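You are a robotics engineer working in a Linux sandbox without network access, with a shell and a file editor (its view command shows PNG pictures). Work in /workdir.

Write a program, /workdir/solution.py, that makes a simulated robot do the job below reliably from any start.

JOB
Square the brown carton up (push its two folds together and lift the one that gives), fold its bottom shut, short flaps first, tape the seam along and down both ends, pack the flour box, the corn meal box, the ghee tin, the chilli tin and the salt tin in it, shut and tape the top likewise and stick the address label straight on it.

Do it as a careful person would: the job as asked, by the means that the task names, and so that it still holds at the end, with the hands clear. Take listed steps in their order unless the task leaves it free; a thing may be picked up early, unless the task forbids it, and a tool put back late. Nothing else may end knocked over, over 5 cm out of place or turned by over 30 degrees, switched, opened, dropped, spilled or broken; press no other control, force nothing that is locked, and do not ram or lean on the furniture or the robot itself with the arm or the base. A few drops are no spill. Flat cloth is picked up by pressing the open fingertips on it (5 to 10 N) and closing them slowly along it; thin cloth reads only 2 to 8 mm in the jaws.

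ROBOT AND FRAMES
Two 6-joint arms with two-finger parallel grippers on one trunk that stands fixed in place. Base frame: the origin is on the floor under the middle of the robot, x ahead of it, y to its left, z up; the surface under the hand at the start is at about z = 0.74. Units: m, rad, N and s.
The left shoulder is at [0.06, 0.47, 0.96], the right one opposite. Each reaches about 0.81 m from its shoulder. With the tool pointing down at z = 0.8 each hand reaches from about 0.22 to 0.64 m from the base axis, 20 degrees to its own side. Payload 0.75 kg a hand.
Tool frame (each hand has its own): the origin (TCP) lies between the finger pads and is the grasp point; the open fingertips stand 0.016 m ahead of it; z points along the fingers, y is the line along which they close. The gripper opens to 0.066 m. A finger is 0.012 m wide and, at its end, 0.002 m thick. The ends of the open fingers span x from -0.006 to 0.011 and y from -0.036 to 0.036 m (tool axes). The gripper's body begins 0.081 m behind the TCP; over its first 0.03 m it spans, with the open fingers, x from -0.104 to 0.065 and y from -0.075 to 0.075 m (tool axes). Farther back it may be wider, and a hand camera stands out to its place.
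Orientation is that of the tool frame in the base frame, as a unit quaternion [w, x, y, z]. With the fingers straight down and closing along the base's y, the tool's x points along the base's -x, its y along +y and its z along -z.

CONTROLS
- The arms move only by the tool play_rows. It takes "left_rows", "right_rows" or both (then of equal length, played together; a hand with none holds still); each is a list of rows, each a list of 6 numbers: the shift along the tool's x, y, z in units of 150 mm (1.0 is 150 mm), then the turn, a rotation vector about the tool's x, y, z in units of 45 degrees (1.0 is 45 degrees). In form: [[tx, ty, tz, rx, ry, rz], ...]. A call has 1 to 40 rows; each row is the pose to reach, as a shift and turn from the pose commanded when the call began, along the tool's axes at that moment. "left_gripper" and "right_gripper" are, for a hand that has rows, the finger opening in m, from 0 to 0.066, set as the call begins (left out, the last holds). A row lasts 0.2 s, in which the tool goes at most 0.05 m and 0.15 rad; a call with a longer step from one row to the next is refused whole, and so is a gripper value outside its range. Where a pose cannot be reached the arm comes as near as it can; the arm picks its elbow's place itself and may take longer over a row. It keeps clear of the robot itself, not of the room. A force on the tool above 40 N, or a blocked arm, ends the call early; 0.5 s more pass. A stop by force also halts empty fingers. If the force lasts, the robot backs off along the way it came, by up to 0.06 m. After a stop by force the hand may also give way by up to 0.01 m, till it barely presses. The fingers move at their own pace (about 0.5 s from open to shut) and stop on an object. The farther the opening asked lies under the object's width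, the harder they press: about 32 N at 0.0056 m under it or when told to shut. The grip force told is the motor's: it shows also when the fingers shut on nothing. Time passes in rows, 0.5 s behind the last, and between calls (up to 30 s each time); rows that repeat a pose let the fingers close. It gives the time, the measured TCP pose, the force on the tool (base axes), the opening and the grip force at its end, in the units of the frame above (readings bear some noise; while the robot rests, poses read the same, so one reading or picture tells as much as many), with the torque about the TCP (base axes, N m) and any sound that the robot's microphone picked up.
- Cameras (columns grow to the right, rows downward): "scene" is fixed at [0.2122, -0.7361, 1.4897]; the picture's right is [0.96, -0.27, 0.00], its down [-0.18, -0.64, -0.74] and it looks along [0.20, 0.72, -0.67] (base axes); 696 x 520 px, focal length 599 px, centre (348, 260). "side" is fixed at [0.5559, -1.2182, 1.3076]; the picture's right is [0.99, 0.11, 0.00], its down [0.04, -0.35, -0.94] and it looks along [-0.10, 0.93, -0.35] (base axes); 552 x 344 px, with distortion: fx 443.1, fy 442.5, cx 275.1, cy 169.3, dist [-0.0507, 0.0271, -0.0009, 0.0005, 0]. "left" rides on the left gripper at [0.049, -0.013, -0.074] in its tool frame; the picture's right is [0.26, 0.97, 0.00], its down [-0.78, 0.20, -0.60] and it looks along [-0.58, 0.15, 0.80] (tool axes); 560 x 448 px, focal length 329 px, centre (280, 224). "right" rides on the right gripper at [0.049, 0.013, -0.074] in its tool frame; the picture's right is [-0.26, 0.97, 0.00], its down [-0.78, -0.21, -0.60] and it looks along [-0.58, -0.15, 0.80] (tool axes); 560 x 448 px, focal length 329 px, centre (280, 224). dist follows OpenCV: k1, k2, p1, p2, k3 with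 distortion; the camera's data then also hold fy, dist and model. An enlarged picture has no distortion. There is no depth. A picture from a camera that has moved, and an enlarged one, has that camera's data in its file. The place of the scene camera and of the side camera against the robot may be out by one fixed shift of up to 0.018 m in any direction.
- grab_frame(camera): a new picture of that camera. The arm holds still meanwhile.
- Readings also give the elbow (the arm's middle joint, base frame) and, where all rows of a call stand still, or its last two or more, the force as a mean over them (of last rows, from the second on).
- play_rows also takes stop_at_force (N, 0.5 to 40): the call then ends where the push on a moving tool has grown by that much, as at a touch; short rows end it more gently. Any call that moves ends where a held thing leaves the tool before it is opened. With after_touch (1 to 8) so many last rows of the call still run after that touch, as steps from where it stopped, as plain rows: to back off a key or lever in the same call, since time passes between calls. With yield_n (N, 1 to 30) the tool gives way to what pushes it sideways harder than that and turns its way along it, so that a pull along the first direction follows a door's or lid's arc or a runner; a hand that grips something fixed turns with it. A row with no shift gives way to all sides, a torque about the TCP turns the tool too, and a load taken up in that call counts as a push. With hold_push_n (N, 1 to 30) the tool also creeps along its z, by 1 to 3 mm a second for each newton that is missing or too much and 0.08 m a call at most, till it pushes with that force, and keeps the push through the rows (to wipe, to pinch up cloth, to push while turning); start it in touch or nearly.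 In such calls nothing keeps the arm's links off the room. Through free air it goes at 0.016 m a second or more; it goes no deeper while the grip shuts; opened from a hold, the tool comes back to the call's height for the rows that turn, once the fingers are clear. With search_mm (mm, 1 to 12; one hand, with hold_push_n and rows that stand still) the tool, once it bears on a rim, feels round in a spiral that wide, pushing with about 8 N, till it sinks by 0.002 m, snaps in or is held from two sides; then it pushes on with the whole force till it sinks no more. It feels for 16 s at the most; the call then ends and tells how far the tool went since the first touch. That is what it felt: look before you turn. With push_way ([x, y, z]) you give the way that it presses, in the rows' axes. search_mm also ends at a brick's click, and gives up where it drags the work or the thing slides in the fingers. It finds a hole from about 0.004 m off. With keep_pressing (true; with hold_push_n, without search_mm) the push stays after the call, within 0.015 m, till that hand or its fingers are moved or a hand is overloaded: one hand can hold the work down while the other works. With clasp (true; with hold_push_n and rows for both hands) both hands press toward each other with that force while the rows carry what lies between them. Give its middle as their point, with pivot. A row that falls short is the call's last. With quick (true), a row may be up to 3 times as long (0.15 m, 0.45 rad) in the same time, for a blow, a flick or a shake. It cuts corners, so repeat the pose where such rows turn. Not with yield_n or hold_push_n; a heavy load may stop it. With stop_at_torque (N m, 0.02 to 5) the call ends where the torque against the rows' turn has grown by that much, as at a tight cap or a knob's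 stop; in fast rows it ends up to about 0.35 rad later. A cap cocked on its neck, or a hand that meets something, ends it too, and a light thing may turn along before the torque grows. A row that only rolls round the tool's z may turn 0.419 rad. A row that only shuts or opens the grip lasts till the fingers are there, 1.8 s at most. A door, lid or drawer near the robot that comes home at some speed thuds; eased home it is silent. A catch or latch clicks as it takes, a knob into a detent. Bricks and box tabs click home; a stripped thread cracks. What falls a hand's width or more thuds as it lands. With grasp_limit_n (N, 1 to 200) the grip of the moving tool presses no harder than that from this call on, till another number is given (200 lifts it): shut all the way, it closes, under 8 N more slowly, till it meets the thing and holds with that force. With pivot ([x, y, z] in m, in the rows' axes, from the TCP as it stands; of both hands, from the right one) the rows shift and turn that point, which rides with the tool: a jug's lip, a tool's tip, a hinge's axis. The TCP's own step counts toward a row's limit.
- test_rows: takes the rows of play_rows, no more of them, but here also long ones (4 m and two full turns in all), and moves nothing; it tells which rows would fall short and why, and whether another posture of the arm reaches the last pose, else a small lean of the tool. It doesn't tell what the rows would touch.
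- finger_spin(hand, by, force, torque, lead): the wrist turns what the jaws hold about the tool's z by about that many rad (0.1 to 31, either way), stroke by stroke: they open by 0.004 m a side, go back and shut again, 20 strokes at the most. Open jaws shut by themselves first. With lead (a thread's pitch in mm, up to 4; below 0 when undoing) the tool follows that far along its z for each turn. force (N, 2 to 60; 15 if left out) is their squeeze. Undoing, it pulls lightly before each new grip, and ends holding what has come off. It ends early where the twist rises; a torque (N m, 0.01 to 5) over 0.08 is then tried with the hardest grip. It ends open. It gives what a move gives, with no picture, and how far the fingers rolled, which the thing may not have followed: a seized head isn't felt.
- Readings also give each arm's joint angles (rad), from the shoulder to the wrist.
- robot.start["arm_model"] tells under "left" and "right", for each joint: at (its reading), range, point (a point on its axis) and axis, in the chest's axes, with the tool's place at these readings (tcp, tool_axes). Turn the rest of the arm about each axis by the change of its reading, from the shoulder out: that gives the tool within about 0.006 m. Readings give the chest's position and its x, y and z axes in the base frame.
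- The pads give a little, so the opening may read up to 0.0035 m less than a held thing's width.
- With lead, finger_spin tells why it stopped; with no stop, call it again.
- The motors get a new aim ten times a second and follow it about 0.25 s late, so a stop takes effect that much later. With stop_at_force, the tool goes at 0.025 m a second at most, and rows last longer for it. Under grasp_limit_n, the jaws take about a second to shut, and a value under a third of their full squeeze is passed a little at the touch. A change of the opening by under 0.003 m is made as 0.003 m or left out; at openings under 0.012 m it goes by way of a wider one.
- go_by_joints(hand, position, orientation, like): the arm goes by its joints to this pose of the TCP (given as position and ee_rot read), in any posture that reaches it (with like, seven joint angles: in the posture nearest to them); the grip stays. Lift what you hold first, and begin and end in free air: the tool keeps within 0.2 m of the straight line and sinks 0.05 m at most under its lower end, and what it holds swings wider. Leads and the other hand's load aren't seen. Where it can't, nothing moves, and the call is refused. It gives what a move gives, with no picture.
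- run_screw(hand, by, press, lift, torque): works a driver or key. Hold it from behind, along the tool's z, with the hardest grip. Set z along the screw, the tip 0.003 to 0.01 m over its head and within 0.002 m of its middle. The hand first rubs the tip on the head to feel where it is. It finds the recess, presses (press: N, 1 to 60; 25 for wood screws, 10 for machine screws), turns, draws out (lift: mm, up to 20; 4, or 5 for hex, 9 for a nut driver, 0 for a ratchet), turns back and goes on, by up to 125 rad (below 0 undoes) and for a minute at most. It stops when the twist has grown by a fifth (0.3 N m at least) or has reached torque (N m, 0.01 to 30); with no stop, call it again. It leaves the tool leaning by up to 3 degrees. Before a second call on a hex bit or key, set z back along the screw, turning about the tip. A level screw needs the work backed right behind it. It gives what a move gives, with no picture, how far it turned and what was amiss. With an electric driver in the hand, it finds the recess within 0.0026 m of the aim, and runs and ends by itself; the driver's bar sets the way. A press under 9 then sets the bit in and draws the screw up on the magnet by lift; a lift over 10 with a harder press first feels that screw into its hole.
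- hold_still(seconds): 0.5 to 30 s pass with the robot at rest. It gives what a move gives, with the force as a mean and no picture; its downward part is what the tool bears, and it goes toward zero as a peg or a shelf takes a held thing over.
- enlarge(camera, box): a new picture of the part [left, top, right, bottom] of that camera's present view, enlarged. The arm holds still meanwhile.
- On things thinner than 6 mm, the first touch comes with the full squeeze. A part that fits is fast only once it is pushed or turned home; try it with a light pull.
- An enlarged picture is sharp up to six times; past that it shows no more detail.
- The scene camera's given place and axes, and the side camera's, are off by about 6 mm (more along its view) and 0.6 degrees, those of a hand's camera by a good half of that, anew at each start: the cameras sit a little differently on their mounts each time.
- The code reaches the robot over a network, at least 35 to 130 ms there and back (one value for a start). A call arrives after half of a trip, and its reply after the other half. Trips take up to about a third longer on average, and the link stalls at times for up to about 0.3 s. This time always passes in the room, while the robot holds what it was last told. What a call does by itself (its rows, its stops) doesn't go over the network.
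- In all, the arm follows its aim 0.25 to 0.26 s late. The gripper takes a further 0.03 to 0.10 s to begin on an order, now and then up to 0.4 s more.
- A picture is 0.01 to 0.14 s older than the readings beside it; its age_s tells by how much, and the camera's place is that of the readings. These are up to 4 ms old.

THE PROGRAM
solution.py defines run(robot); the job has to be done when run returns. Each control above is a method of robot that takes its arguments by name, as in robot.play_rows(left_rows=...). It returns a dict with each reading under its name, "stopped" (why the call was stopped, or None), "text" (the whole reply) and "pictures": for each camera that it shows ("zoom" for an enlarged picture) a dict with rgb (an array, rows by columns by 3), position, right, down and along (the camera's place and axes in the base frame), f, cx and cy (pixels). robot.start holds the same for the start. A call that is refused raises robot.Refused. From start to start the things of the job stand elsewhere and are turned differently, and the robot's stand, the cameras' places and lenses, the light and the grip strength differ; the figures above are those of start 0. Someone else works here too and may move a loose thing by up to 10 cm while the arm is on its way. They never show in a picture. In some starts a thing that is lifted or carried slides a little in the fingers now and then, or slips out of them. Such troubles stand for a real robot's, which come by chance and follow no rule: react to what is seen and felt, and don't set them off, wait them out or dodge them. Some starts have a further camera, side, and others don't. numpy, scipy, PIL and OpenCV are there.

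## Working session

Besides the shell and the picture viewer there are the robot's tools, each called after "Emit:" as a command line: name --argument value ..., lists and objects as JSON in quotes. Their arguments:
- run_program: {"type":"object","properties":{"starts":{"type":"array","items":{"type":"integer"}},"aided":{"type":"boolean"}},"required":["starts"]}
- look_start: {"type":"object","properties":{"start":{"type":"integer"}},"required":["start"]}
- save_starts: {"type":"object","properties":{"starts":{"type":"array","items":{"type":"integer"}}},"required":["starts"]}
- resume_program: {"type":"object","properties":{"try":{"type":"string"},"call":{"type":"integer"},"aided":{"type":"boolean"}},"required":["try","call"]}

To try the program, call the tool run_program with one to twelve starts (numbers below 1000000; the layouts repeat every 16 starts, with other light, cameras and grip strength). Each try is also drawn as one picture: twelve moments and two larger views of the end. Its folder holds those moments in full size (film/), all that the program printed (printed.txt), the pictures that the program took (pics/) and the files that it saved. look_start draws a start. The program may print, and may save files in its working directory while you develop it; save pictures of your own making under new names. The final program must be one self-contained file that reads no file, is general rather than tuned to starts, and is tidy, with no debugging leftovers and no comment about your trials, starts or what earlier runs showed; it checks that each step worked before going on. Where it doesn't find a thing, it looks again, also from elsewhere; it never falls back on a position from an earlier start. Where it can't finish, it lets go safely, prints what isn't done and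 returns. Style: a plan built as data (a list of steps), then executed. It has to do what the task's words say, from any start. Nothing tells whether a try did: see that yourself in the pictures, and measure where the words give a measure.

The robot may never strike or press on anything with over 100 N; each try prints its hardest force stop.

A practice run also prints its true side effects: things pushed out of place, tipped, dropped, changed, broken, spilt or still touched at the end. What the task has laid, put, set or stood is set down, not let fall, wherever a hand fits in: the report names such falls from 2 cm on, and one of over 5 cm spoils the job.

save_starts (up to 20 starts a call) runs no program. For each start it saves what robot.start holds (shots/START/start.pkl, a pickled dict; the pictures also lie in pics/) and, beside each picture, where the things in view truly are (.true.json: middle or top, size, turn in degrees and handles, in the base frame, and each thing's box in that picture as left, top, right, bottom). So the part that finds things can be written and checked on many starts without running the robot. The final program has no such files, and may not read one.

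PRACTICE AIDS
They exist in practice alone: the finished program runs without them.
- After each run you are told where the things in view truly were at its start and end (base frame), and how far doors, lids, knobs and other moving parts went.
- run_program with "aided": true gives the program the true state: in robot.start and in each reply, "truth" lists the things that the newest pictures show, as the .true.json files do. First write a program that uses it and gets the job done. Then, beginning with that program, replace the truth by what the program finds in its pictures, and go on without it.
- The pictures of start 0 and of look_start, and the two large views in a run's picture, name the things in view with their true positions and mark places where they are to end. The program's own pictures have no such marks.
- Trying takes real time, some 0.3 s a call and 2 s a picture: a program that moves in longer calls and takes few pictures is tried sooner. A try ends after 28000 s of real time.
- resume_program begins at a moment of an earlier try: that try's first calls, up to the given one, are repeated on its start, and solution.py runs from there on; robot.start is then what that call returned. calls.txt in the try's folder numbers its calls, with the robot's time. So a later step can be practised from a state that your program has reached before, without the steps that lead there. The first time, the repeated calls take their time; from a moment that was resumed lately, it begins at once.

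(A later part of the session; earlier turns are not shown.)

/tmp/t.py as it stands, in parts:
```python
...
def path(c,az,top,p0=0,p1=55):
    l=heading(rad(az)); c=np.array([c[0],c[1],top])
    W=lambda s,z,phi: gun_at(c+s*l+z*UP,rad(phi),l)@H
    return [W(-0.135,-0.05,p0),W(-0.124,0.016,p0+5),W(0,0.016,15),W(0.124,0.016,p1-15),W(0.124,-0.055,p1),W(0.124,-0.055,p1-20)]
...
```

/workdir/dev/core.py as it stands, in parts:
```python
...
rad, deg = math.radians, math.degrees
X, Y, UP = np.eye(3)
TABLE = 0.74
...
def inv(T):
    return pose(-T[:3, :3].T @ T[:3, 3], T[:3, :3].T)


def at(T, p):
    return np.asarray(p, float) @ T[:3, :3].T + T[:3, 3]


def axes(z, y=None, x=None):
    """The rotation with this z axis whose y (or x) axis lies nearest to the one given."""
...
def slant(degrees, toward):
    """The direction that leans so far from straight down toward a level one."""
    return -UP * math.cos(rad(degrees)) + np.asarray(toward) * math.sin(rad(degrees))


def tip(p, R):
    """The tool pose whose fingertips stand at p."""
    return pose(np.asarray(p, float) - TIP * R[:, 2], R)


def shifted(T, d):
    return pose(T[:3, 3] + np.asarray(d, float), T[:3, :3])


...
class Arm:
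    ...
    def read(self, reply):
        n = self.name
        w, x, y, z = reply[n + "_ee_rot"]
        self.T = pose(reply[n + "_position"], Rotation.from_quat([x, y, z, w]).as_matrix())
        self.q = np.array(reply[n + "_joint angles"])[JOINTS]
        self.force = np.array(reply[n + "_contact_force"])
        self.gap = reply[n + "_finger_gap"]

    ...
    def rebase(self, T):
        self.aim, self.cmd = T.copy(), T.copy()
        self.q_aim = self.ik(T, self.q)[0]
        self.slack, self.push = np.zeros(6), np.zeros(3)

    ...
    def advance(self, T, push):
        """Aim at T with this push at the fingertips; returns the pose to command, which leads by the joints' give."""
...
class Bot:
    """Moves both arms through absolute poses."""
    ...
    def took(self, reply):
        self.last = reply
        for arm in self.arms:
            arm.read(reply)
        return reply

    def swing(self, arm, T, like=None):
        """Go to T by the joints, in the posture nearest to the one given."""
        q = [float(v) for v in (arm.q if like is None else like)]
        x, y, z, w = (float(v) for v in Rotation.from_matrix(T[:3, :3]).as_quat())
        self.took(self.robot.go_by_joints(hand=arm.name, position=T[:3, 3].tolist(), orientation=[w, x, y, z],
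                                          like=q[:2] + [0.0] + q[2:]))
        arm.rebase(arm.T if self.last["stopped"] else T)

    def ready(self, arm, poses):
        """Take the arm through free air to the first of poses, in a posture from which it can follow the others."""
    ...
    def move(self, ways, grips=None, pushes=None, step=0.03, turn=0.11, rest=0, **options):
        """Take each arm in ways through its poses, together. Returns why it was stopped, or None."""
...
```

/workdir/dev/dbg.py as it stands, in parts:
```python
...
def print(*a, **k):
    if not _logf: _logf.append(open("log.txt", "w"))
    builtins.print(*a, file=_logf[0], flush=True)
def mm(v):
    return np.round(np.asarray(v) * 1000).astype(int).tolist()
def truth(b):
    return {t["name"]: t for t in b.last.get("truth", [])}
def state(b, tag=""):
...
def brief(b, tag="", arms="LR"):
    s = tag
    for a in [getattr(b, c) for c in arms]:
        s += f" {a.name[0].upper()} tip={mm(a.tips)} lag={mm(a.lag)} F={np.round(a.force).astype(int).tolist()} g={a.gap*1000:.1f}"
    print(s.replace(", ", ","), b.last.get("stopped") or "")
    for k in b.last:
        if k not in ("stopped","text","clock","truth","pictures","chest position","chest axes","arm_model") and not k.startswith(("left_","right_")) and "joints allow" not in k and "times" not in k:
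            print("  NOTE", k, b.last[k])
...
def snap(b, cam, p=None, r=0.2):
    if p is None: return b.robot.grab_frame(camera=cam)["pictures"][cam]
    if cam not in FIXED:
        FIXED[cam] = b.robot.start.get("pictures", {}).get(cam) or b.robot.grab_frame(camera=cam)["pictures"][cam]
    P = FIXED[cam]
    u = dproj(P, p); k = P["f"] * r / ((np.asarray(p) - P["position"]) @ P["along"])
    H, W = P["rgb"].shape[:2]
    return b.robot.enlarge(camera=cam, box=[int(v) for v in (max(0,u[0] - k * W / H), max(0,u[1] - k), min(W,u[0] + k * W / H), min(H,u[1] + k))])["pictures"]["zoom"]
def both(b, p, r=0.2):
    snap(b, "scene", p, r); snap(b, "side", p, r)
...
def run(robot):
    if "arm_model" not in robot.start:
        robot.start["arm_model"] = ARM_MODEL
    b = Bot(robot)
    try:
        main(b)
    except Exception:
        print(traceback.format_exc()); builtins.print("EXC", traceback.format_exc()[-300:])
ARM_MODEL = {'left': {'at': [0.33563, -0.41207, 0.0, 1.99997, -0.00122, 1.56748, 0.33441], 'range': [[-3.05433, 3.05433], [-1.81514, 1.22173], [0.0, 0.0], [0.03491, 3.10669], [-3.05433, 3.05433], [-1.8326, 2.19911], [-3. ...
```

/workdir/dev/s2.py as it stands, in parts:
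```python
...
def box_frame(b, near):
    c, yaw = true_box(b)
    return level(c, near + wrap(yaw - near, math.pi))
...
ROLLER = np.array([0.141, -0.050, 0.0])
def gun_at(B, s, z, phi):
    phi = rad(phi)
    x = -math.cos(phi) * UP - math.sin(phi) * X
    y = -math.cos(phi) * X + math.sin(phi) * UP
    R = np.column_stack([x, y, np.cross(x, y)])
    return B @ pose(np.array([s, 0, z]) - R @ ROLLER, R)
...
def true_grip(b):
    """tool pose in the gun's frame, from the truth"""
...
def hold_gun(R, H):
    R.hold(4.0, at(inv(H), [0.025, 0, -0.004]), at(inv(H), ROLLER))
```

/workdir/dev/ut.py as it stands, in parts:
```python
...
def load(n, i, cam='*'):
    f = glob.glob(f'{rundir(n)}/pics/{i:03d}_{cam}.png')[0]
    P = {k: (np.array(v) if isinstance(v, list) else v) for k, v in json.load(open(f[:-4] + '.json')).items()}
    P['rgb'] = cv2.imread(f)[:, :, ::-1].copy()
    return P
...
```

View /workdir/start0/pics/000_scene.png

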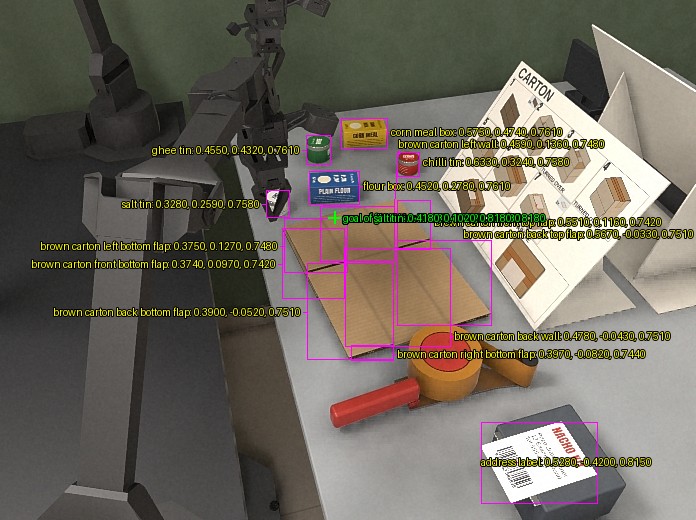

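```bash
cd /workdir; ls; ls tries 2>/dev/null | tail -5; cat dev/lg dev/mont.py dev/mk.sh; dev/lg 220 | tail -30; cat shots/8/pics/*scene.true.json | head -150
```

```text
__pycache__
dev
pics
runs
shots
solution.py
start0
#!/bin/bash
d=$(ls -d /workdir/runs/* | tail -${2:-1} | head -1); cut -c1-${1:-220} $d/log.txt
#!/usr/bin/env python3
"""mont.py RUN [-c cols] [-s scale] ids...  -> /tmp/m.png ; ids are picture numbers or ranges a-b, or f (film)"""
import sys, glob, cv2, numpy as np, os
a = sys.argv[1:]
run = a.pop(0)
runs = sorted(glob.glob('/workdir/runs/*'))
d = runs[-1] if run == 'l' else runs[int(run)] if run.startswith('-') else glob.glob(f'/workdir/runs/{int(run):03d}_*')[0]
cols, s, out = 2, 1.0, '/tmp/m.png'
while a and a[0] in ('-c', '-s', '-o'):
    k, v = a.pop(0), a.pop(0)
    if k == '-c': cols = int(v)
    elif k == '-s': s = float(v)
    else: out = v
fs = []
for x in a or ['1-999']:
    if x == 'f': fs += sorted(glob.glob(d + '/film/*.png')); continue
    if not x[0].isdigit(): fs += sorted(glob.glob(d + '/' + x)); continue
    lo, hi = (x.split('-') + [x])[:2] if '-' in x else (x, x)
    for i in range(int(lo), int(hi) + 1):
        fs += sorted(glob.glob(f'{d}/pics/{i:03d}_*.png'))
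ims = []
for f in fs:
    im = cv2.imread(f)
    if s != 1: im = cv2.resize(im, None, fx=s, fy=s, interpolation=cv2.INTER_AREA)
    cv2.putText(im, os.path.basename(f)[:-4], (4, 16), 0, 0.55, (0, 255, 255), 2)
    ims.append(im)
H, W = max(i.shape[0] for i in ims), max(i.shape[1] for i in ims)
M = np.zeros((H * ((len(ims) + cols - 1) // cols), W * min(cols, len(ims)), 3), np.uint8)
for k, im in enumerate(ims):
    M[k // cols * H:k // cols * H + im.shape[0], k % cols * W:k % cols * W + im.shape[1]] = im
cv2.imwrite(out, M); print(d, len(ims), M.shape)
#!/bin/bash
cd /workdir/dev; cat "$@" > /workdir/solution.py; python3 -m py_compile /workdir/solution.py
wall 2 roller=[-124,-2,-59] R tip=[514,-39,1045] lag=[0,-1,1] F=[16,10,0] g=21.7 
   grip: tips [-44, -15, -22] beta 48.5 lean -1.0 gap 0.0217
up 2 roller=[-126,-1,-52] R tip=[513,-39,1053] lag=[1,-1,1] F=[-1,-3,-12] g=21.7 
   grip: tips [-44, -15, -22] beta 48.6 lean -0.9 gap 0.0217
wall 3 roller=[-126,-1,-52] R tip=[513,-39,1053] lag=[1,-1,1] F=[3,-2,-7] g=21.7 
   grip: tips [-44, -15, -22] beta 48.9 lean -1.0 gap 0.0217
up 3 roller=[-124,-3,-43] R tip=[512,-38,1063] lag=[2,-2,0] F=[-2,-7,-12] g=21.7 
   grip: tips [-44, -15, -22] beta 48.7 lean 0.4 gap 0.022
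wall 4 roller=[-125,-3,-42] R tip=[511,-37,1063] lag=[3,-3,0] F=[-4,-8,-6] g=22.0 
  NOTE heard rip
   grip: tips [-44, -16, -22] beta 49.0 lean 0.6 gap 0.0223
up 4 roller=[-125,-6,-33] R tip=[510,-36,1073] lag=[4,-4,-2] F=[-10,-13,-13] g=22.3 
   grip: tips [-45, -15, -22] beta 48.1 lean 2.5 gap 0.0229
wall 5 roller=[-125,-4,-34] R tip=[507,-33,1072] lag=[7,-7,-2] F=[2,-4,-1] g=22.9 
  NOTE heard rip
   grip: tips [-45, -16, -22] beta 48.7 lean 3.2 gap 0.0229
up 5 roller=[-126,-6,-29] R tip=[506,-32,1079] lag=[8,-8,0] F=[-9,-13,-12] g=22.9 
     Bb=89 C[333, -59, 866] y-27 t90 Fb=90 L=88 Lb=93 R=88 Rb=91
   grip: tips [-45, -15, -22] beta 48.2 lean 3.3 gap 0.0229
edge roller=[-126,-5,-15] R tip=[497,-27,1093] lag=[8,-9,3] F=[5,0,-11] g=22.9 
   grip: tips [-46, -15, -22] beta 48.5 lean -2.1 gap 0.0217
edge roller=[-98,-10,15] R tip=[469,-10,1124] lag=[10,-13,-1] F=[18,20,5] g=21.7 
  NOTE heard rip
   grip: tips [-46, -15, -22] beta 48.5 lean -1.7 gap 0.0217
top roller=[-71,-8,13] R tip=[445,0,1122] lag=[14,-12,-5] F=[14,16,10] g=21.7 
  NOTE heard rip
   grip: tips [-46, -15, -22] beta 48.9 lean -1.9 gap 0.0217
top roller=[-34,-6,13] R tip=[410,13,1122] lag=[0,0,-5] F=[14,11,9] g=21.7 
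  NOTE heard rip
     Bb=90 C[333, -59, 866] y-27 t90 Fb=90 L=88 Lb=93 R=88 Rb=91
{"time_s": 0.0, "things": [{"name": "brown carton", "centre": [0.438, 0.176, 0.742], "size": [0.21, 0.101, 0.004], "yaw": -90.0, "tilt": 0, "foot_top_z": [0.74, 0.743], "box": [311, 284, 422, 331]}, {"name": "flour box", "centre": [0.456, 0.448, 0.761], "size": [0.054, 0.1, 0.042], "yaw": -35.0, "tilt": 0, "foot_top_z": [0.74, 0.782], "box": [463, 321, 533, 401]}, {"name": "brown carton inside", "top": [0.394, 0.176, 0.818], "size": [0.198, 0.138], "yaw": -90.0}, {"name": "corn meal box", "centre": [0.575, 0.519, 0.761], "size": [0.054, 0.1, 0.042], "yaw": 24.0, "tilt": 0, "foot_top_z": [0.74, 0.782], "box": [465, 419, 547, 481]}, {"name": "ghee tin", "centre": [0.298, 0.356, 0.761], "size": [0.054, 0.054, 0.042], "yaw": -72.0, "tilt": 0, "foot_top_z": [0.74, 0.782], "box": [470, 245, 506, 285]}, {"name": "chilli tin", "centre": [0.446, 0.635, 0.758], "size": [0.046, 0.046, 0.036], "yaw": -171.0, "tilt": 0, "foot_top_z": [0.74, 0.776], "box": [600, 401, 642, 442]}, {"name": "salt tin", "centre": [0.28, 0.47, 0.758], "size": [0.046, 0.046, 0.036], "yaw": 159.0, "tilt": 0, "foot_top_z": [0.74, 0.776], "box": [539, 272, 573, 306]}, {"name": "address label", "centre": [0.438, -0.37, 0.815], "size": [0.076, 0.114, 0.0], "yaw": -64.0, "tilt": 0, "foot_top_z": [0.814, 0.816], "box": [87, 110, 147, 151]}, {"name": "brown carton back bottom flap", "centre": [0.35, 0.026, 0.751], "handles": [[0.32, -0.008, 0.751]], "moves": "turns", "axis": [0.0, -1.0, 0.0], "pivot": [0.388, 0.026, 0.751], "now": 0.0, "shut_open": [90.0, 0.0], "box": [257, 175, 370, 244]}, {"name": "brown carton right bottom flap", "centre": [0.354, -0.004, 0.744], "handles": [[0.324, 0.02, 0.744]], "moves": "turns", "axis": [0.0, 1.0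, -0.03], "pivot": [0.392, -0.004, 0.744], "now": -0.0, "shut_open": [90.0, 0.0]}, {"name": "brown carton front bottom flap", "centre": [0.349, 0.176, 0.742], "handles": [[0.32, 0.21, 0.742]], "moves": "turns", "axis": [0.0, 1.0, 0.0], "pivot": [0.388, 0.176, 0.742], "now": 0.0, "shut_open": [90.0, 0.0], "box": [347, 221, 442, 286]}, {"name": "brown carton back wall", "centre": [0.439, 0.026, 0.751], "moves": "turns", "axis": [-1.0, 0.0, 0.0], "pivot": [0.439, -0.079, 0.749], "now": 178.0, "shut_open": [90.0, 0.0], "box": [219, 198, 348, 285]}, {"name": "brown carton left bottom flap", "centre": [0.353, 0.206, 0.748], "handles": [[0.324, 0.182, 0.749]], "moves": "turns", "axis": [0.0, -1.0, 0.03], "pivot": [0.392, 0.206, 0.748], "now": 0.0, "shut_open": [90.0, 0.0], "box": [348, 221, 441, 286]}, {"name": "brown carton right wall", "centre": [0.439, -0.004, 0.744], "moves": "turns", "axis": [-1.0, 0.0, 0.0], "pivot": [0.438, 0.071, 0.743], "now": 2.0, "shut_open": [90.0, 0.0]}, {"name": "brown carton left wall", "centre": [0.438, 0.206, 0.748], "moves": "turns", "axis": [-1.0, 0.0, 0.0], "pivot": [0.438, 0.131, 0.749], "now": 2.0, "shut_open": [90.0, 0.0], "box": [315, 247, 421, 327]}, {"name": "brown carton back top flap", "centre": [0.527, 0.026, 0.751], "handles": [[0.557, 0.026, 0.751]], "moves": "turns", "axis": [0.0, 1.0, 0.0], "pivot": [0.489, 0.026, 0.751], "now": 0.0, "shut_open": [90.0, 0.0], "box": [191, 232, 312, 316]}]}
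```

```bash
cd /workdir/dev; cat > e16.py <<'EOF'
def extra(b):
    for n, t in truth(b).items():
        if not any(k in n for k in ("carton", " tin", " box", "label", "gun")): print("   NEW", t)
def main(b):
    L, R = b.L, b.R
    import os
    print("can read", os.path.exists("/workdir/dev/core.py"), os.getcwd())
    b.swing(R, R.T.copy())
    b.took(b.robot.hold_still(seconds=0.5))
    B = box_frame(b, rad(148)); lead = B[:3, 0]; top = 0.1788; rim = 0.9165 - TABLE
    press = lambda z, s=0.035: B @ tip([s, 0, rim + z], axes(slant(20, -X), x=X))
    L.rebase(press(0.006)); L.cmd = L.advance(press(0.006), -18 * UP)
    H = true_grip(b); hold_gun(R, H)
    def go(pts, push, tag, **k):
        b.move({R: [gun_at(B, s, top + z, phi) @ H for s, z, phi in pts]}, pushes={R: push}, step=k.pop("step", 0.008), **k)
        h = true_grip(b); roll = at(inv(B), at(R.T @ inv(h), ROLLER)) - top * UP
        brief(b, f"{tag} roller={mm(roll)}", "R"); extra(b)
    look = lambda s, z: snap(b, "side", at(B, [s, 0, top + z]), 0.07)
    p = 2
    go([(-0.145, 0.0, 8), (-0.135, -0.06, p)], 0 * UP, "beside", step=0.02)
    go([(-0.125, -0.06, p)], 4 * lead, f"wall")
    go([(-0.125, -0.004, 5)], 4 * lead + 2 * UP, "edge")
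    go([(-0.125, 0.01, 8), (-0.118, 0.022, 12)], 1 * lead + 3 * UP, "edge")
    go([(-0.105, 0.022, 12), (-0.095, 0.016, 12)], 1 * lead - 3 * UP, "top")
    go([(-0.03, 0.016, 12)], 2 * lead - 7 * UP, "top"); state(b); both(b, at(B, top * UP), 0.2)
    b.move({L: press(0.006)}, pushes={L: -8 * UP}, rest=1); state(b, "8N")
    b.move({L: press(0.012)}, rest=1); state(b, "0N"); brief(b)
    b.move({L: press(0.05)}, rest=1); state(b, "off"); brief(b)
    both(b, at(B, top * UP), 0.2)
    side = lambda z, s=0.0: B @ tip([s, -0.055, top + z], axes(slant(35, Y), x=-Y))
    b.move({L: shifted(press(0.07), -0.06 * B[:3, 1])})
    b.ready(L, [side(0.06), side(0)])
    b.move({L: side(0.0)}, grips={L: 0.05}, pushes={L: -10 * UP}, step=0.01); state(b, "side"); brief(b)
    go([(0.03, 0.016, 18), (0.095, 0.016, 28)], 2 * lead - 7 * UP, "top"); state(b); both(b, at(B, top * UP), 0.2)
EOF
./mk.sh core.py dbg.py s1.py s2.py e16.py
```

```text
(no output)
```

Emit:
resume_program --try "043_start8" --call 107 --aided true

```text
start 8: the program ran to its end; ended at 281 s after 23 calls; force stops 1, the hardest at 40 N; side effects: kit carton back bottom is still touched; kit gun is still touched; picture: runs/045_start8/film.png
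truly, at the start (base frame, m): brown carton middle [0.438, 0.176, 0.742], turned -90.0 degrees; flour box middle [0.456, 0.448, 0.761], turned -35.0 degrees; brown carton inside top [0.394, 0.176, 0.818], turned -90.0 degrees; corn meal box middle [0.575, 0.519, 0.761], turned 24.0 degrees; ghee tin middle [0.298, 0.356, 0.761], turned -72.0 degrees; chilli tin middle [0.446, 0.635, 0.758], turned -171.0 degrees; salt tin middle [0.28, 0.47, 0.758], turned 159.0 degrees; address label middle [0.438, -0.37, 0.815], turned -64.0 degrees; brown carton back bottom flap middle [0.35, 0.026, 0.751], turned to 0.0 degrees (shut 90.0, open 0.0); brown carton right bottom flap middle [0.354, -0.004, 0.744], turned to -0.0 degrees (shut 90.0, open 0.0); brown carton front bottom flap middle [0.349, 0.176, 0.742], turned to 0.0 degrees (shut 90.0, open 0.0); brown carton back wall middle [0.439, 0.026, 0.751], turned to 178.0 degrees (shut 90.0, open 0.0); brown carton left bottom flap middle [0.353, 0.206, 0.748], turned to 0.0 degrees (shut 90.0, open 0.0); brown carton right wall middle [0.439, -0.004, 0.744], turned to 2.0 degrees (shut 90.0, open 0.0); brown carton left wall middle [0.438, 0.206, 0.748], turned to 2.0 degrees (shut 90.0, open 0.0); brown carton back top flap middle [0.527, 0.026, 0.751], turned to 0.0 degrees (shut 90.0, open 0.0)
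truly, at the end (base frame, m): brown carton middle [0.333, -0.061, 0.866], turned -27.0 degrees; flour box middle [0.456, 0.448, 0.761], turned -35.0 degrees; brown carton inside top [0.367, 0.007, 0.911], turned -27.0 degrees; corn meal box middle [0.575, 0.519, 0.761], turned 24.0 degrees; ghee tin middle [0.298, 0.356, 0.761], turned -72.0 degrees; chilli tin middle [0.446, 0.635, 0.758], turned -171.0 degrees; salt tin middle [0.28, 0.47, 0.758], turned 159.0 degrees; address label middle [0.438, -0.37, 0.815], turned -64.0 degrees; brown carton back bottom flap middle [0.389, 0.039, 0.917], turned to 90.3 degrees (shut 90.0, open 0.0); brown carton back wall middle [0.406, 0.074, 0.866], turned to 92.2 degrees (shut 90.0, open 0.0); red tape gun middle [0.267, 0.061, 1.08], turned -31.0 degrees; brown carton left bottom flap middle [0.307, 0.036, 0.911], turned to 93.0 degrees (shut 90.0, open 0.0); brown carton right bottom flap middle [0.432, -0.023, 0.913], turned to 90.9 degrees (shut 90.0, open 0.0); brown carton front bottom flap middle [0.35, -0.027, 0.917], turned to 90.4 degrees (shut 90.0, open 0.0); brown carton left wall middle [0.274, 0.054, 0.866], turned to 87.8 degrees (shut 90.0, open 0.0); brown carton right wall middle [0.465, -0.042, 0.866], turned to 87.8 degrees (shut 90.0, open 0.0)
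truly, parts that move: brown carton back bottom flap turns from 90 (shut) to 0 (open) degrees: 0 at the start, 0 to 90.3 on the way, 90.3 at the end; brown carton right bottom flap turns from 90 (shut) to 0 (open) degrees: -0 at the start, -0 to 91.3 on the way, 90.9 at the end; brown carton front bottom flap turns from 90 (shut) to 0 (open) degrees: 0 at the start, 0 to 90.5 on the way, 90.4 at the end; brown carton back wall turns from 90 (shut) to 0 (open) degrees: 178 at the start, 92.2 to 178 on the way, 92.2 at the end; brown carton left bottom flap turns from 90 (shut) to 0 (open) degrees: 0 at the start, 0 to 93.2 on the way, 93 at the end; brown carton right wall turns from 90 (shut) to 0 (open) degrees: 2 at the start, 2 to 87.8 on the way, 87.8 at the end; brown carton left wall turns from 90 (shut) to 0 (open) degrees: 2 at the start, 2 to 87.8 on the way, 87.8 at the end; brown carton back top flap turns from 90 (shut) to 0 (open) degrees: 0 at the start, 0 to 0 on the way, 0 at the end
```

```bash
cd /workdir; dev/lg 200; python3 dev/mont.py l -c 2 -s 0.8 'pics/*zoom.png'
```

```text
can read True /workdir/runs/045_start8
   grip: tips [-37, -15, -22] beta 49.0 lean -2.6 gap 0.0217
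   grip: tips [-37, -16, -22] beta 48.6 lean -2.1 gap 0.0217
beside roller=[-138,2,-61] R tip=[524,-46,1037] lag=[-1,2,1] F=[2,2,2] g=21.7 
   grip: tips [-38, -16, -22] beta 48.1 lean -0.2 gap 0.022
wall roller=[-125,0,-64] R tip=[511,-36,1035] lag=[3,-4,4] F=[16,8,-4] g=22.0 
   grip: tips [-38, -16, -22] beta 48.9 lean -0.4 gap 0.022
edge roller=[-123,-4,-4] R tip=[502,-31,1096] lag=[3,-5,-1] F=[1,-3,-12] g=22.0 
  NOTE heard rip
   grip: tips [-38, -15, -23] beta 48.2 lean -2.0 gap 0.022
edge roller=[-110,-3,22] R tip=[475,-17,1123] lag=[4,-6,-1] F=[19,20,6] g=22.0 
   grip: tips [-38, -16, -22] beta 48.3 lean -2.0 gap 0.0217
top roller=[-90,0,13] R tip=[456,-9,1114] lag=[3,-3,3] F=[11,12,3] g=21.7 
   grip: tips [-39, -15, -22] beta 48.4 lean -1.8 gap 0.0217
top roller=[-39,3,12] R tip=[409,13,1113] lag=[-8,5,3] F=[14,12,6] g=21.7 
  NOTE heard rip, rip
     Bb=90 C[333, -59, 866] y-27 t90 Fb=90 L=88 Lb=93 R=88 Rb=91
    8N Bb=90 C[332, -60, 866] y-27 t90 Fb=90 L=88 Lb=93 R=88 Rb=91
    0N Bb=90 C[333, -59, 866] y-27 t90 Fb=90 L=88 Lb=93 R=88 Rb=91
 L tip=[334,27,926] lag=[2,-1,3] F=[-2,2,-8] g=35.3 R tip=[407,12,1113] lag=[-6,5,3] F=[11,9,5] g=21.7 
  NOTE heard rip
    off Bb=90 C[333, -59, 866] y-27 t90 Fb=90 L=88 Lb=93 R=88 Rb=91
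 L tip=[326,29,944] lag=[10,-3,22] F=[-2,2,-20] g=35.3 R tip=[405,10,1123] lag=[-4,7,-6] F=[5,-1,6] g=22.0 
    side Bb=90 C[332, -62, 866] y-27 t90 Fb=90 L=88 Lb=93 R=88 Rb=91
 L tip=[396,57,932] lag=[-4,2,-13] F=[2,3,23] g=49.6 R tip=[403,11,1115] lag=[-2,6,1] F=[0,0,-3] g=21.7 
  NOTE stops so far 1, the hardest at 40 N
   grip: tips [-38, -15, -22] beta 47.1 lean -2.8 gap 0.0217
top roller=[96,4,13] R tip=[252,96,1108] lag=[-7,1,1] F=[-1,-18,-6] g=21.7 
  NOTE heard snap, rip, rip
  NOTE stops so far 1, the hardest at 40 N
     Bb=90 C[333, -61, 866] y-27 t90 Fb=90 L=88 Lb=93 R=88 Rb=91
/workdir/runs/045_start8 7 (1664, 1114, 3)
```

View /tmp/m.png

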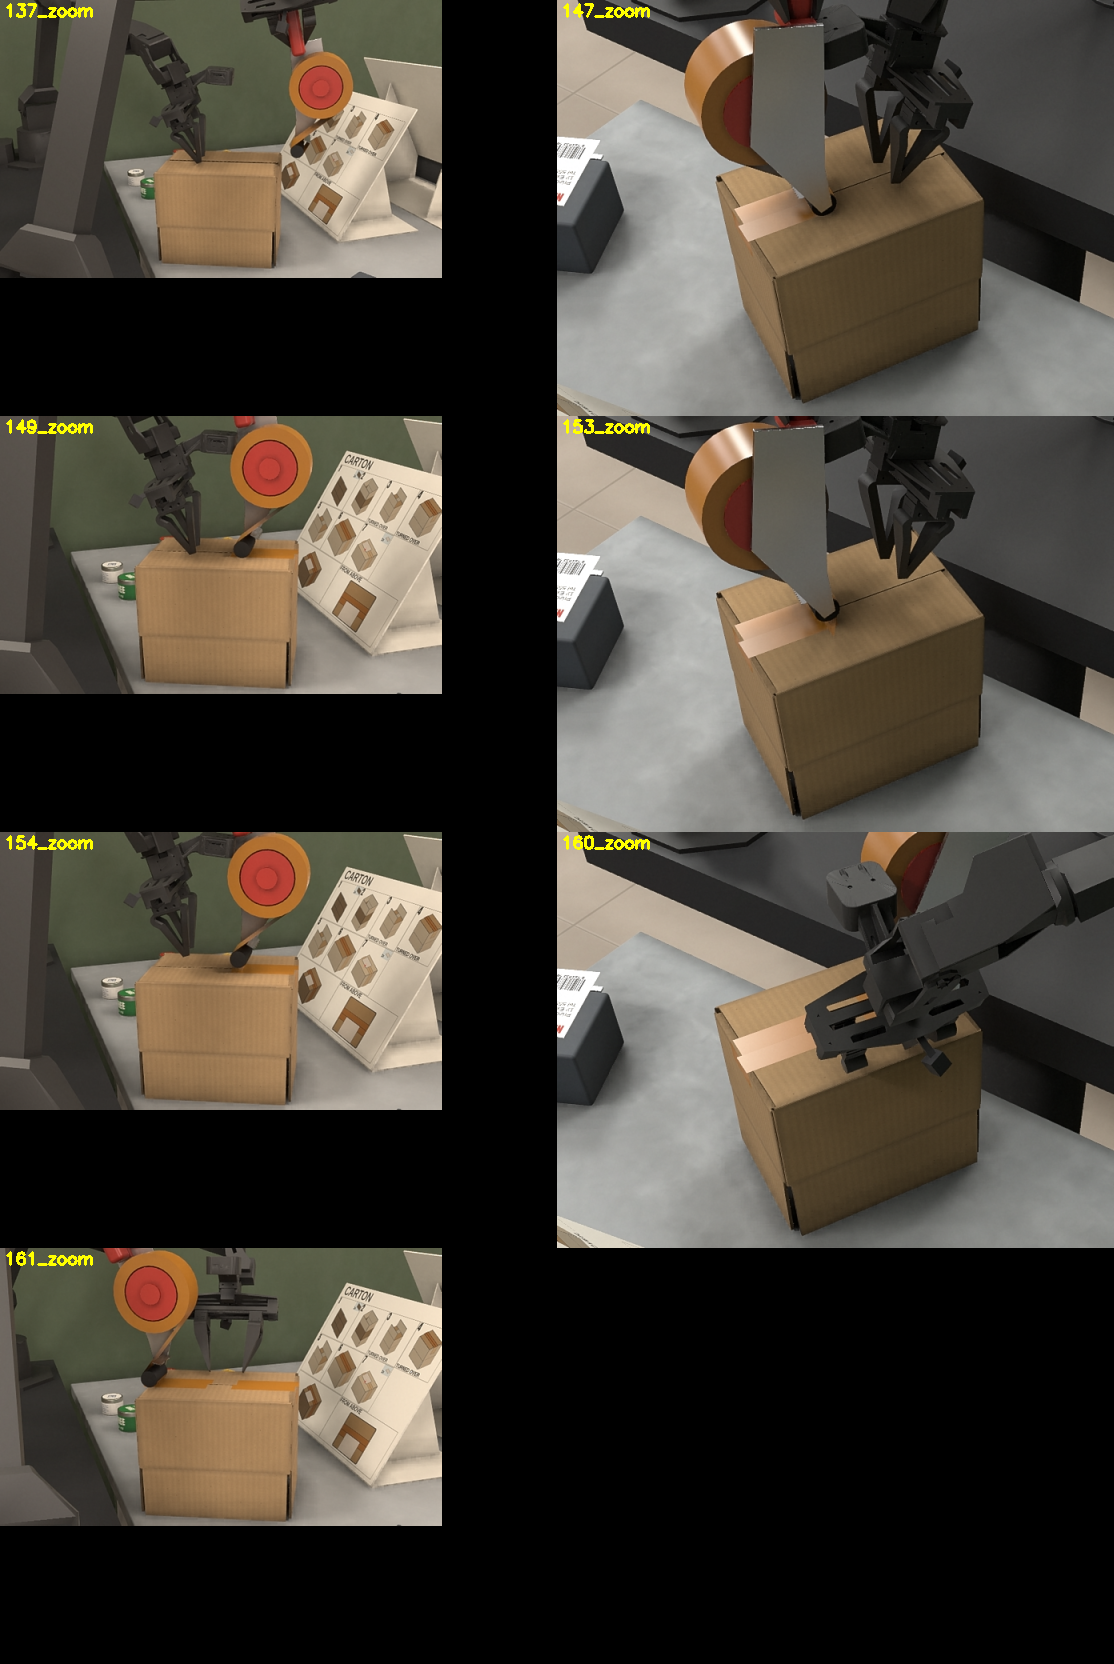

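```bash
cd /workdir/dev; python3 - <<'EOF'
s = open('dbg.py').read()
s = s.replace('''    b = Bot(robot)
    try:''', '''    b = Bot(robot)
    b.memo = {}
    import glob
    if globals().get("RESUME"):
        f = open(glob.glob(f"/workdir/runs/{RESUME:03d}_*/states.pkl")[0], "rb"); S = []
        while True:
            try: S.append(pickle.load(f))
            except EOFError: break
        c, arms, b.memo = min(S, key=lambda s: abs(s[0] - robot.start["clock"]))
        print("resumed at", c, robot.start["clock"])
        for a, d in zip(b.arms, arms): a.__dict__.update(d); a.read(robot.start)
    out = open("states.pkl", "wb")
    def keep(fn):
        def g(*a, **k):
            r = fn(*a, **k)
            pickle.dump((b.last["clock"], [x.__dict__ for x in b.arms], b.memo), out); out.flush()
            return r
        return g
    b.move, b.swing = keep(b.move), keep(b.swing)
    try:''')
open('dbg.py', 'w').write(s)
EOF
cat > e17.py <<'EOF'
def main(b):
    L, R = b.L, b.R
    b.swing(R, R.T.copy())
    b.took(b.robot.hold_still(seconds=0.5))
    B = box_frame(b, rad(148)); lead = B[:3, 0]; top = 0.1788; rim = 0.9165 - TABLE
    press = lambda z, s=0.035: B @ tip([s, 0, rim + z], axes(slant(20, -X), x=X))
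    L.rebase(press(0.006)); L.cmd = L.advance(press(0.006), -18 * UP)
    H = true_grip(b); hold_gun(R, H); b.memo.update(B=B, H=H)
    def go(pts, push, tag, **k):
        b.move({R: [gun_at(B, s, top + z, phi) @ H for s, z, phi in pts]}, pushes={R: push}, step=k.pop("step", 0.008), **k)
        h = true_grip(b); roll = at(inv(B), at(R.T @ inv(h), ROLLER)) - top * UP
        brief(b, f"{tag} t={b.last['clock']} roller={mm(roll)}", "R")
    look = lambda s, z: snap(b, "side", at(B, [s, 0, top + z]), 0.09)
    p = 2
    go([(-0.145, 0.0, 8), (-0.135, -0.06, p)], 0 * UP, "beside", step=0.02)
    go([(-0.125, -0.06, p)], 4 * lead, f"wall")
    go([(-0.125, -0.004, 5)], 4 * lead + 2 * UP, "edge")
    go([(-0.125, 0.01, 8), (-0.118, 0.022, 12)], 1 * lead + 3 * UP, "edge")
    go([(-0.105, 0.022, 12), (-0.095, 0.016, 12)], 1 * lead - 3 * UP, "top")
    go([(-0.05, 0.016, 12)], 2 * lead - 7 * UP, "top"); state(b)
    b.move({L: press(0.012)}, rest=1); state(b, "0N"); brief(b)
    b.move({L: [press(0.03, 0.06), press(0.07, 0.12), shifted(press(0.08, 0.12), -0.16 * B[:3, 1])]}); state(b, "off"); brief(b)
    side = lambda z, s=0.0: B @ tip([s, -0.055, top + z], axes(slant(50, Y), x=-Y))
    go([(0.03, 0.016, 18), (0.09, 0.016, 28)], 2 * lead - 7 * UP, "top"); state(b)
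    b.ready(L, [shifted(side(0.04), -0.04 * B[:3, 1]), side(0)])
    b.move({L: side(0.004)}, grips={L: 0.05}, pushes={L: -14 * UP}, step=0.01); state(b, "side"); brief(b)
    both(b, at(B, top * UP), 0.2)
    go([(0.108, 0.014, 35), (0.119, 0.008, 45)], -4 * UP, "edge")
    go([(0.124, -0.004, 55)], -2 * UP - 3 * lead, "edge"); state(b); look(0.11, 0)
    go([(0.124, -0.03, 58)], -2 * UP - 4 * lead, "wall"); state(b); look(0.11, 0)
    go([(0.124, -0.06, 58)], -2 * UP - 4 * lead, "wall"); state(b); look(0.11, 0)
    for phi in (52, 46, 40, 34, 28):
        go([(0.124, -0.06, phi)], -2 * UP - 3 * lead, f"cut {phi}"); state(b)
        if "snap" in b.last.get("heard", ""): break
    look(0.11, 0)
    go([(0.15, -0.05, phi), (0.16, 0.04, 30)], 0 * UP, f"away"); state(b); look(0.11, 0)
    snap(b, "scene", at(B, top * UP), 0.15)
EOF
./mk.sh core.py dbg.py s1.py s2.py e17.py
```

```text
(no output)
```

Emit:
resume_program --try "043_start8" --call 107 --aided true

```text
start 8: the program ran to its end; ended at 298 s after 33 calls; force stops 0; side effects: kit gun is still touched; picture: runs/046_start8/film.png
truly, at the start (base frame, m): brown carton middle [0.438, 0.176, 0.742], turned -90.0 degrees; flour box middle [0.456, 0.448, 0.761], turned -35.0 degrees; brown carton inside top [0.394, 0.176, 0.818], turned -90.0 degrees; corn meal box middle [0.575, 0.519, 0.761], turned 24.0 degrees; ghee tin middle [0.298, 0.356, 0.761], turned -72.0 degrees; chilli tin middle [0.446, 0.635, 0.758], turned -171.0 degrees; salt tin middle [0.28, 0.47, 0.758], turned 159.0 degrees; address label middle [0.438, -0.37, 0.815], turned -64.0 degrees; brown carton back bottom flap middle [0.35, 0.026, 0.751], turned to 0.0 degrees (shut 90.0, open 0.0); brown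 carton right bottom flap middle [0.354, -0.004, 0.744], turned to -0.0 degrees (shut 90.0, open 0.0); brown carton front bottom flap middle [0.349, 0.176, 0.742], turned to 0.0 degrees (shut 90.0, open 0.0); brown carton back wall middle [0.439, 0.026, 0.751], turned to 178.0 degrees (shut 90.0, open 0.0); brown carton left bottom flap middle [0.353, 0.206, 0.748], turned to 0.0 degrees (shut 90.0, open 0.0); brown carton right wall middle [0.439, -0.004, 0.744], turned to 2.0 degrees (shut 90.0, open 0.0); brown carton left wall middle [0.438, 0.206, 0.748], turned to 2.0 degrees (shut 90.0, open 0.0); brown carton back top flap middle [0.527, 0.026, 0.751], turned to 0.0 degrees (shut 90.0, open 0.0)
truly, at the end (base frame, m): brown carton middle [0.344, -0.089, 0.866], turned -31.0 degrees; flour box middle [0.456, 0.448, 0.761], turned -35.0 degrees; brown carton inside top [0.384, -0.023, 0.911], turned -31.0 degrees; corn meal box middle [0.575, 0.519, 0.761], turned 24.0 degrees; ghee tin middle [0.298, 0.356, 0.761], turned -72.0 degrees; chilli tin middle [0.446, 0.635, 0.758], turned -171.0 degrees; salt tin middle [0.28, 0.47, 0.758], turned 159.0 degrees; address label middle [0.438, -0.37, 0.815], turned -64.0 degrees; brown carton back wall middle [0.427, 0.041, 0.866], turned to 92.2 degrees (shut 90.0, open 0.0); red tape gun middle [0.199, 0.092, 1.105], turned -31.0 degrees; brown carton back bottom flap middle [0.408, 0.008, 0.917], turned to 90.3 degrees (shut 90.0, open 0.0); brown carton left bottom flap middle [0.326, 0.01, 0.911], turned to 93.0 degrees (shut 90.0, open 0.0); brown carton left wall middle [0.294, 0.031, 0.866], turned to 87.8 degrees (shut 90.0, open 0.0); brown carton back top flap middle [0.428, 0.041, 0.778], turned to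 -0.2 degrees (shut 90.0, open 0.0); brown carton front bottom flap middle [0.364, -0.056, 0.917], turned to 90.4 degrees (shut 90.0, open 0.0); brown carton right bottom flap middle [0.446, -0.058, 0.913], turned to 90.8 degrees (shut 90.0, open 0.0)
truly, parts that move: brown carton back bottom flap turns from 90 (shut) to 0 (open) degrees: 0 at the start, 0 to 90.3 on the way, 90.3 at the end; brown carton right bottom flap turns from 90 (shut) to 0 (open) degrees: -0 at the start, -0 to 91.2 on the way, 90.8 at the end; brown carton front bottom flap turns from 90 (shut) to 0 (open) degrees: 0 at the start, 0 to 90.4 on the way, 90.4 at the end; brown carton back wall turns from 90 (shut) to 0 (open) degrees: 178 at the start, 92.2 to 178 on the way, 92.2 at the end; brown carton left bottom flap turns from 90 (shut) to 0 (open) degrees: 0 at the start, 0 to 93 on the way, 93 at the end; brown carton right wall turns from 90 (shut) to 0 (open) degrees: 2 at the start, 2 to 87.8 on the way, 87.8 at the end; brown carton left wall turns from 90 (shut) to 0 (open) degrees: 2 at the start, 2 to 87.8 on the way, 87.8 at the end; brown carton back top flap turns from 90 (shut) to 0 (open) degrees: 0 at the start, -0.3 to 0 on the way, -0.2 at the end
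```

```bash
cd /workdir; dev/lg 200 | grep -v "grip: tips"; dev/lg 200 | grep "grip: tips" | tail -8; python3 dev/mont.py l -c 3 -s 0.75 $(cd runs/$(ls runs | tail -1); ls pics/*zoom.png | tail -8)
```

```text
beside t=256.2 roller=[-138,2,-61] R tip=[524,-46,1037] lag=[-1,2,1] F=[2,2,2] g=21.7 
wall t=257.6 roller=[-124,-2,-64] R tip=[511,-36,1035] lag=[3,-4,4] F=[24,14,0] g=22.0 
edge t=259.7 roller=[-125,-3,-4] R tip=[502,-31,1096] lag=[3,-5,0] F=[1,-4,-12] g=22.0 
  NOTE heard rip
edge t=261.5 roller=[-110,-5,22] R tip=[475,-16,1123] lag=[5,-6,-1] F=[19,20,6] g=22.0 
top t=262.9 roller=[-89,1,12] R tip=[455,-9,1113] lag=[4,-3,3] F=[16,17,8] g=21.7 
top t=264.7 roller=[-35,-2,12] R tip=[410,15,1113] lag=[8,-6,3] F=[12,15,8] g=22.0 
  NOTE heard rip
     Bb=90 C[333, -59, 866] y-27 t90 Fb=90 L=88 Lb=93 R=88 Rb=91
    0N Bb=90 C[333, -58, 866] y-27 t90 Fb=90 L=88 Lb=93 R=88 Rb=91
 L tip=[335,26,928] lag=[0,0,0] F=[-1,-1,-7] g=35.3 R tip=[410,14,1113] lag=[9,-6,3] F=[12,16,10] g=21.7 
    off Bb=90 C[333, -58, 866] y-27 t90 Fb=90 L=88 Lb=93 R=88 Rb=91
 L tip=[334,207,995] lag=[-1,0,2] F=[7,-9,3] g=35.3 R tip=[409,14,1113] lag=[10,-6,3] F=[10,14,9] g=21.7 
top t=274.4 roller=[112,7,12] R tip=[232,100,1107] lag=[17,-6,2] F=[0,-17,-2] g=22.0 
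  NOTE heard rip, rip, rip, rip
     Bb=90 Bt=0 C[323, -53, 875] y-27 t90 Fb=90 L=88 Lb=93 Rb=91
    side Bb=90 Bt=-0 C[312, -61, 878] y-33 t90 Fb=90 L=88 Lb=93 Rb=91
 L tip=[395,75,896] lag=[-3,-16,27] F=[3,0,4] g=50.2 R tip=[232,101,1106] lag=[18,-6,3] F=[-1,-10,-1] g=22.0 
edge t=282.7 roller=[130,12,-7] R tip=[176,130,1067] lag=[5,-1,11] F=[3,-23,-11] g=21.7 
edge t=284.5 roller=[108,8,-6] R tip=[170,139,1044] lag=[-16,4,2] F=[3,-22,-7] g=21.7 
     Bb=90 Bt=-0 C[325, -76, 866] y-32 t90 Fb=90 L=88 Lb=93 Rb=91
wall t=286.2 roller=[103,5,-30] R tip=[169,144,1011] lag=[-20,3,2] F=[1,1,0] g=21.7 
     Bb=90 Bt=-0 C[330, -79, 866] y-32 t90 Fb=90 L=88 Lb=93 Rb=91
wall t=287.7 roller=[103,7,-62] R tip=[169,142,981] lag=[-21,5,2] F=[-1,4,0] g=21.7 
     Bb=90 Bt=-0 C[330, -80, 866] y-32 t90 Fb=90 L=88 Lb=93 Rb=91
cut 52 t=289.1 roller=[105,9,-64] R tip=[178,137,990] lag=[-17,4,6] F=[-5,28,-5] g=21.7 
     Bb=90 Bt=-0 C[331, -80, 866] y-32 t90 Fb=90 L=88 Lb=93 Rb=91
cut 46 t=290.3 roller=[104,8,-62] R tip=[192,129,1004] lag=[-18,4,4] F=[-3,28,-5] g=21.7 
     Bb=90 Bt=-0 C[331, -80, 866] y-32 t90 Fb=90 L=88 Lb=93 Rb=91
cut 40 t=291.5 roller=[101,8,-63] R tip=[207,121,1013] lag=[-19,5,5] F=[-2,26,-3] g=21.7 
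     Bb=90 Bt=-0 C[331, -80, 866] y-32 t90 Fb=90 L=88 Lb=93 Rb=91
cut 34 t=292.7 roller=[103,6,-64] R tip=[221,113,1022] lag=[-17,5,4] F=[0,24,-3] g=21.7 
     Bb=90 Bt=-0 C[336, -83, 866] y-31 t90 Fb=90 L=88 Lb=93 Rb=91
cut 28 t=293.9 roller=[99,7,-64] R tip=[237,104,1028] lag=[-18,6,5] F=[1,24,-1] g=21.7 
     Bb=90 Bt=-0 C[344, -89, 866] y-31 t90 Fb=90 L=88 Lb=93 Rb=91
away t=297.8 roller=[161,9,39] R tip=[182,128,1131] lag=[0,1,-1] F=[2,-25,-15] g=21.7 
  NOTE heard snap
     Bb=90 Bt=-0 C[344, -89, 866] y-31 t90 Fb=90 L=88 Lb=93 Rb=91
   grip: tips [-40, -15, -22] beta 46.7 lean -2.7 gap 0.0217
   grip: tips [-39, -15, -22] beta 46.7 lean -3.4 gap 0.0217
   grip: tips [-40, -15, -22] beta 45.9 lean -3.1 gap 0.0217
   grip: tips [-39, -15, -22] beta 46.5 lean -3.2 gap 0.0217
   grip: tips [-40, -15, -22] beta 46.4 lean -2.9 gap 0.0217
   grip: tips [-40, -15, -22] beta 46.8 lean -3.3 gap 0.0217
   grip: tips [-40, -15, -21] beta 46.6 lean -3.1 gap 0.0217
   grip: tips [-39, -15, -23] beta 46.8 lean -3.2 gap 0.0217
/workdir/runs/046_start8 8 (1170, 1566, 3)
```

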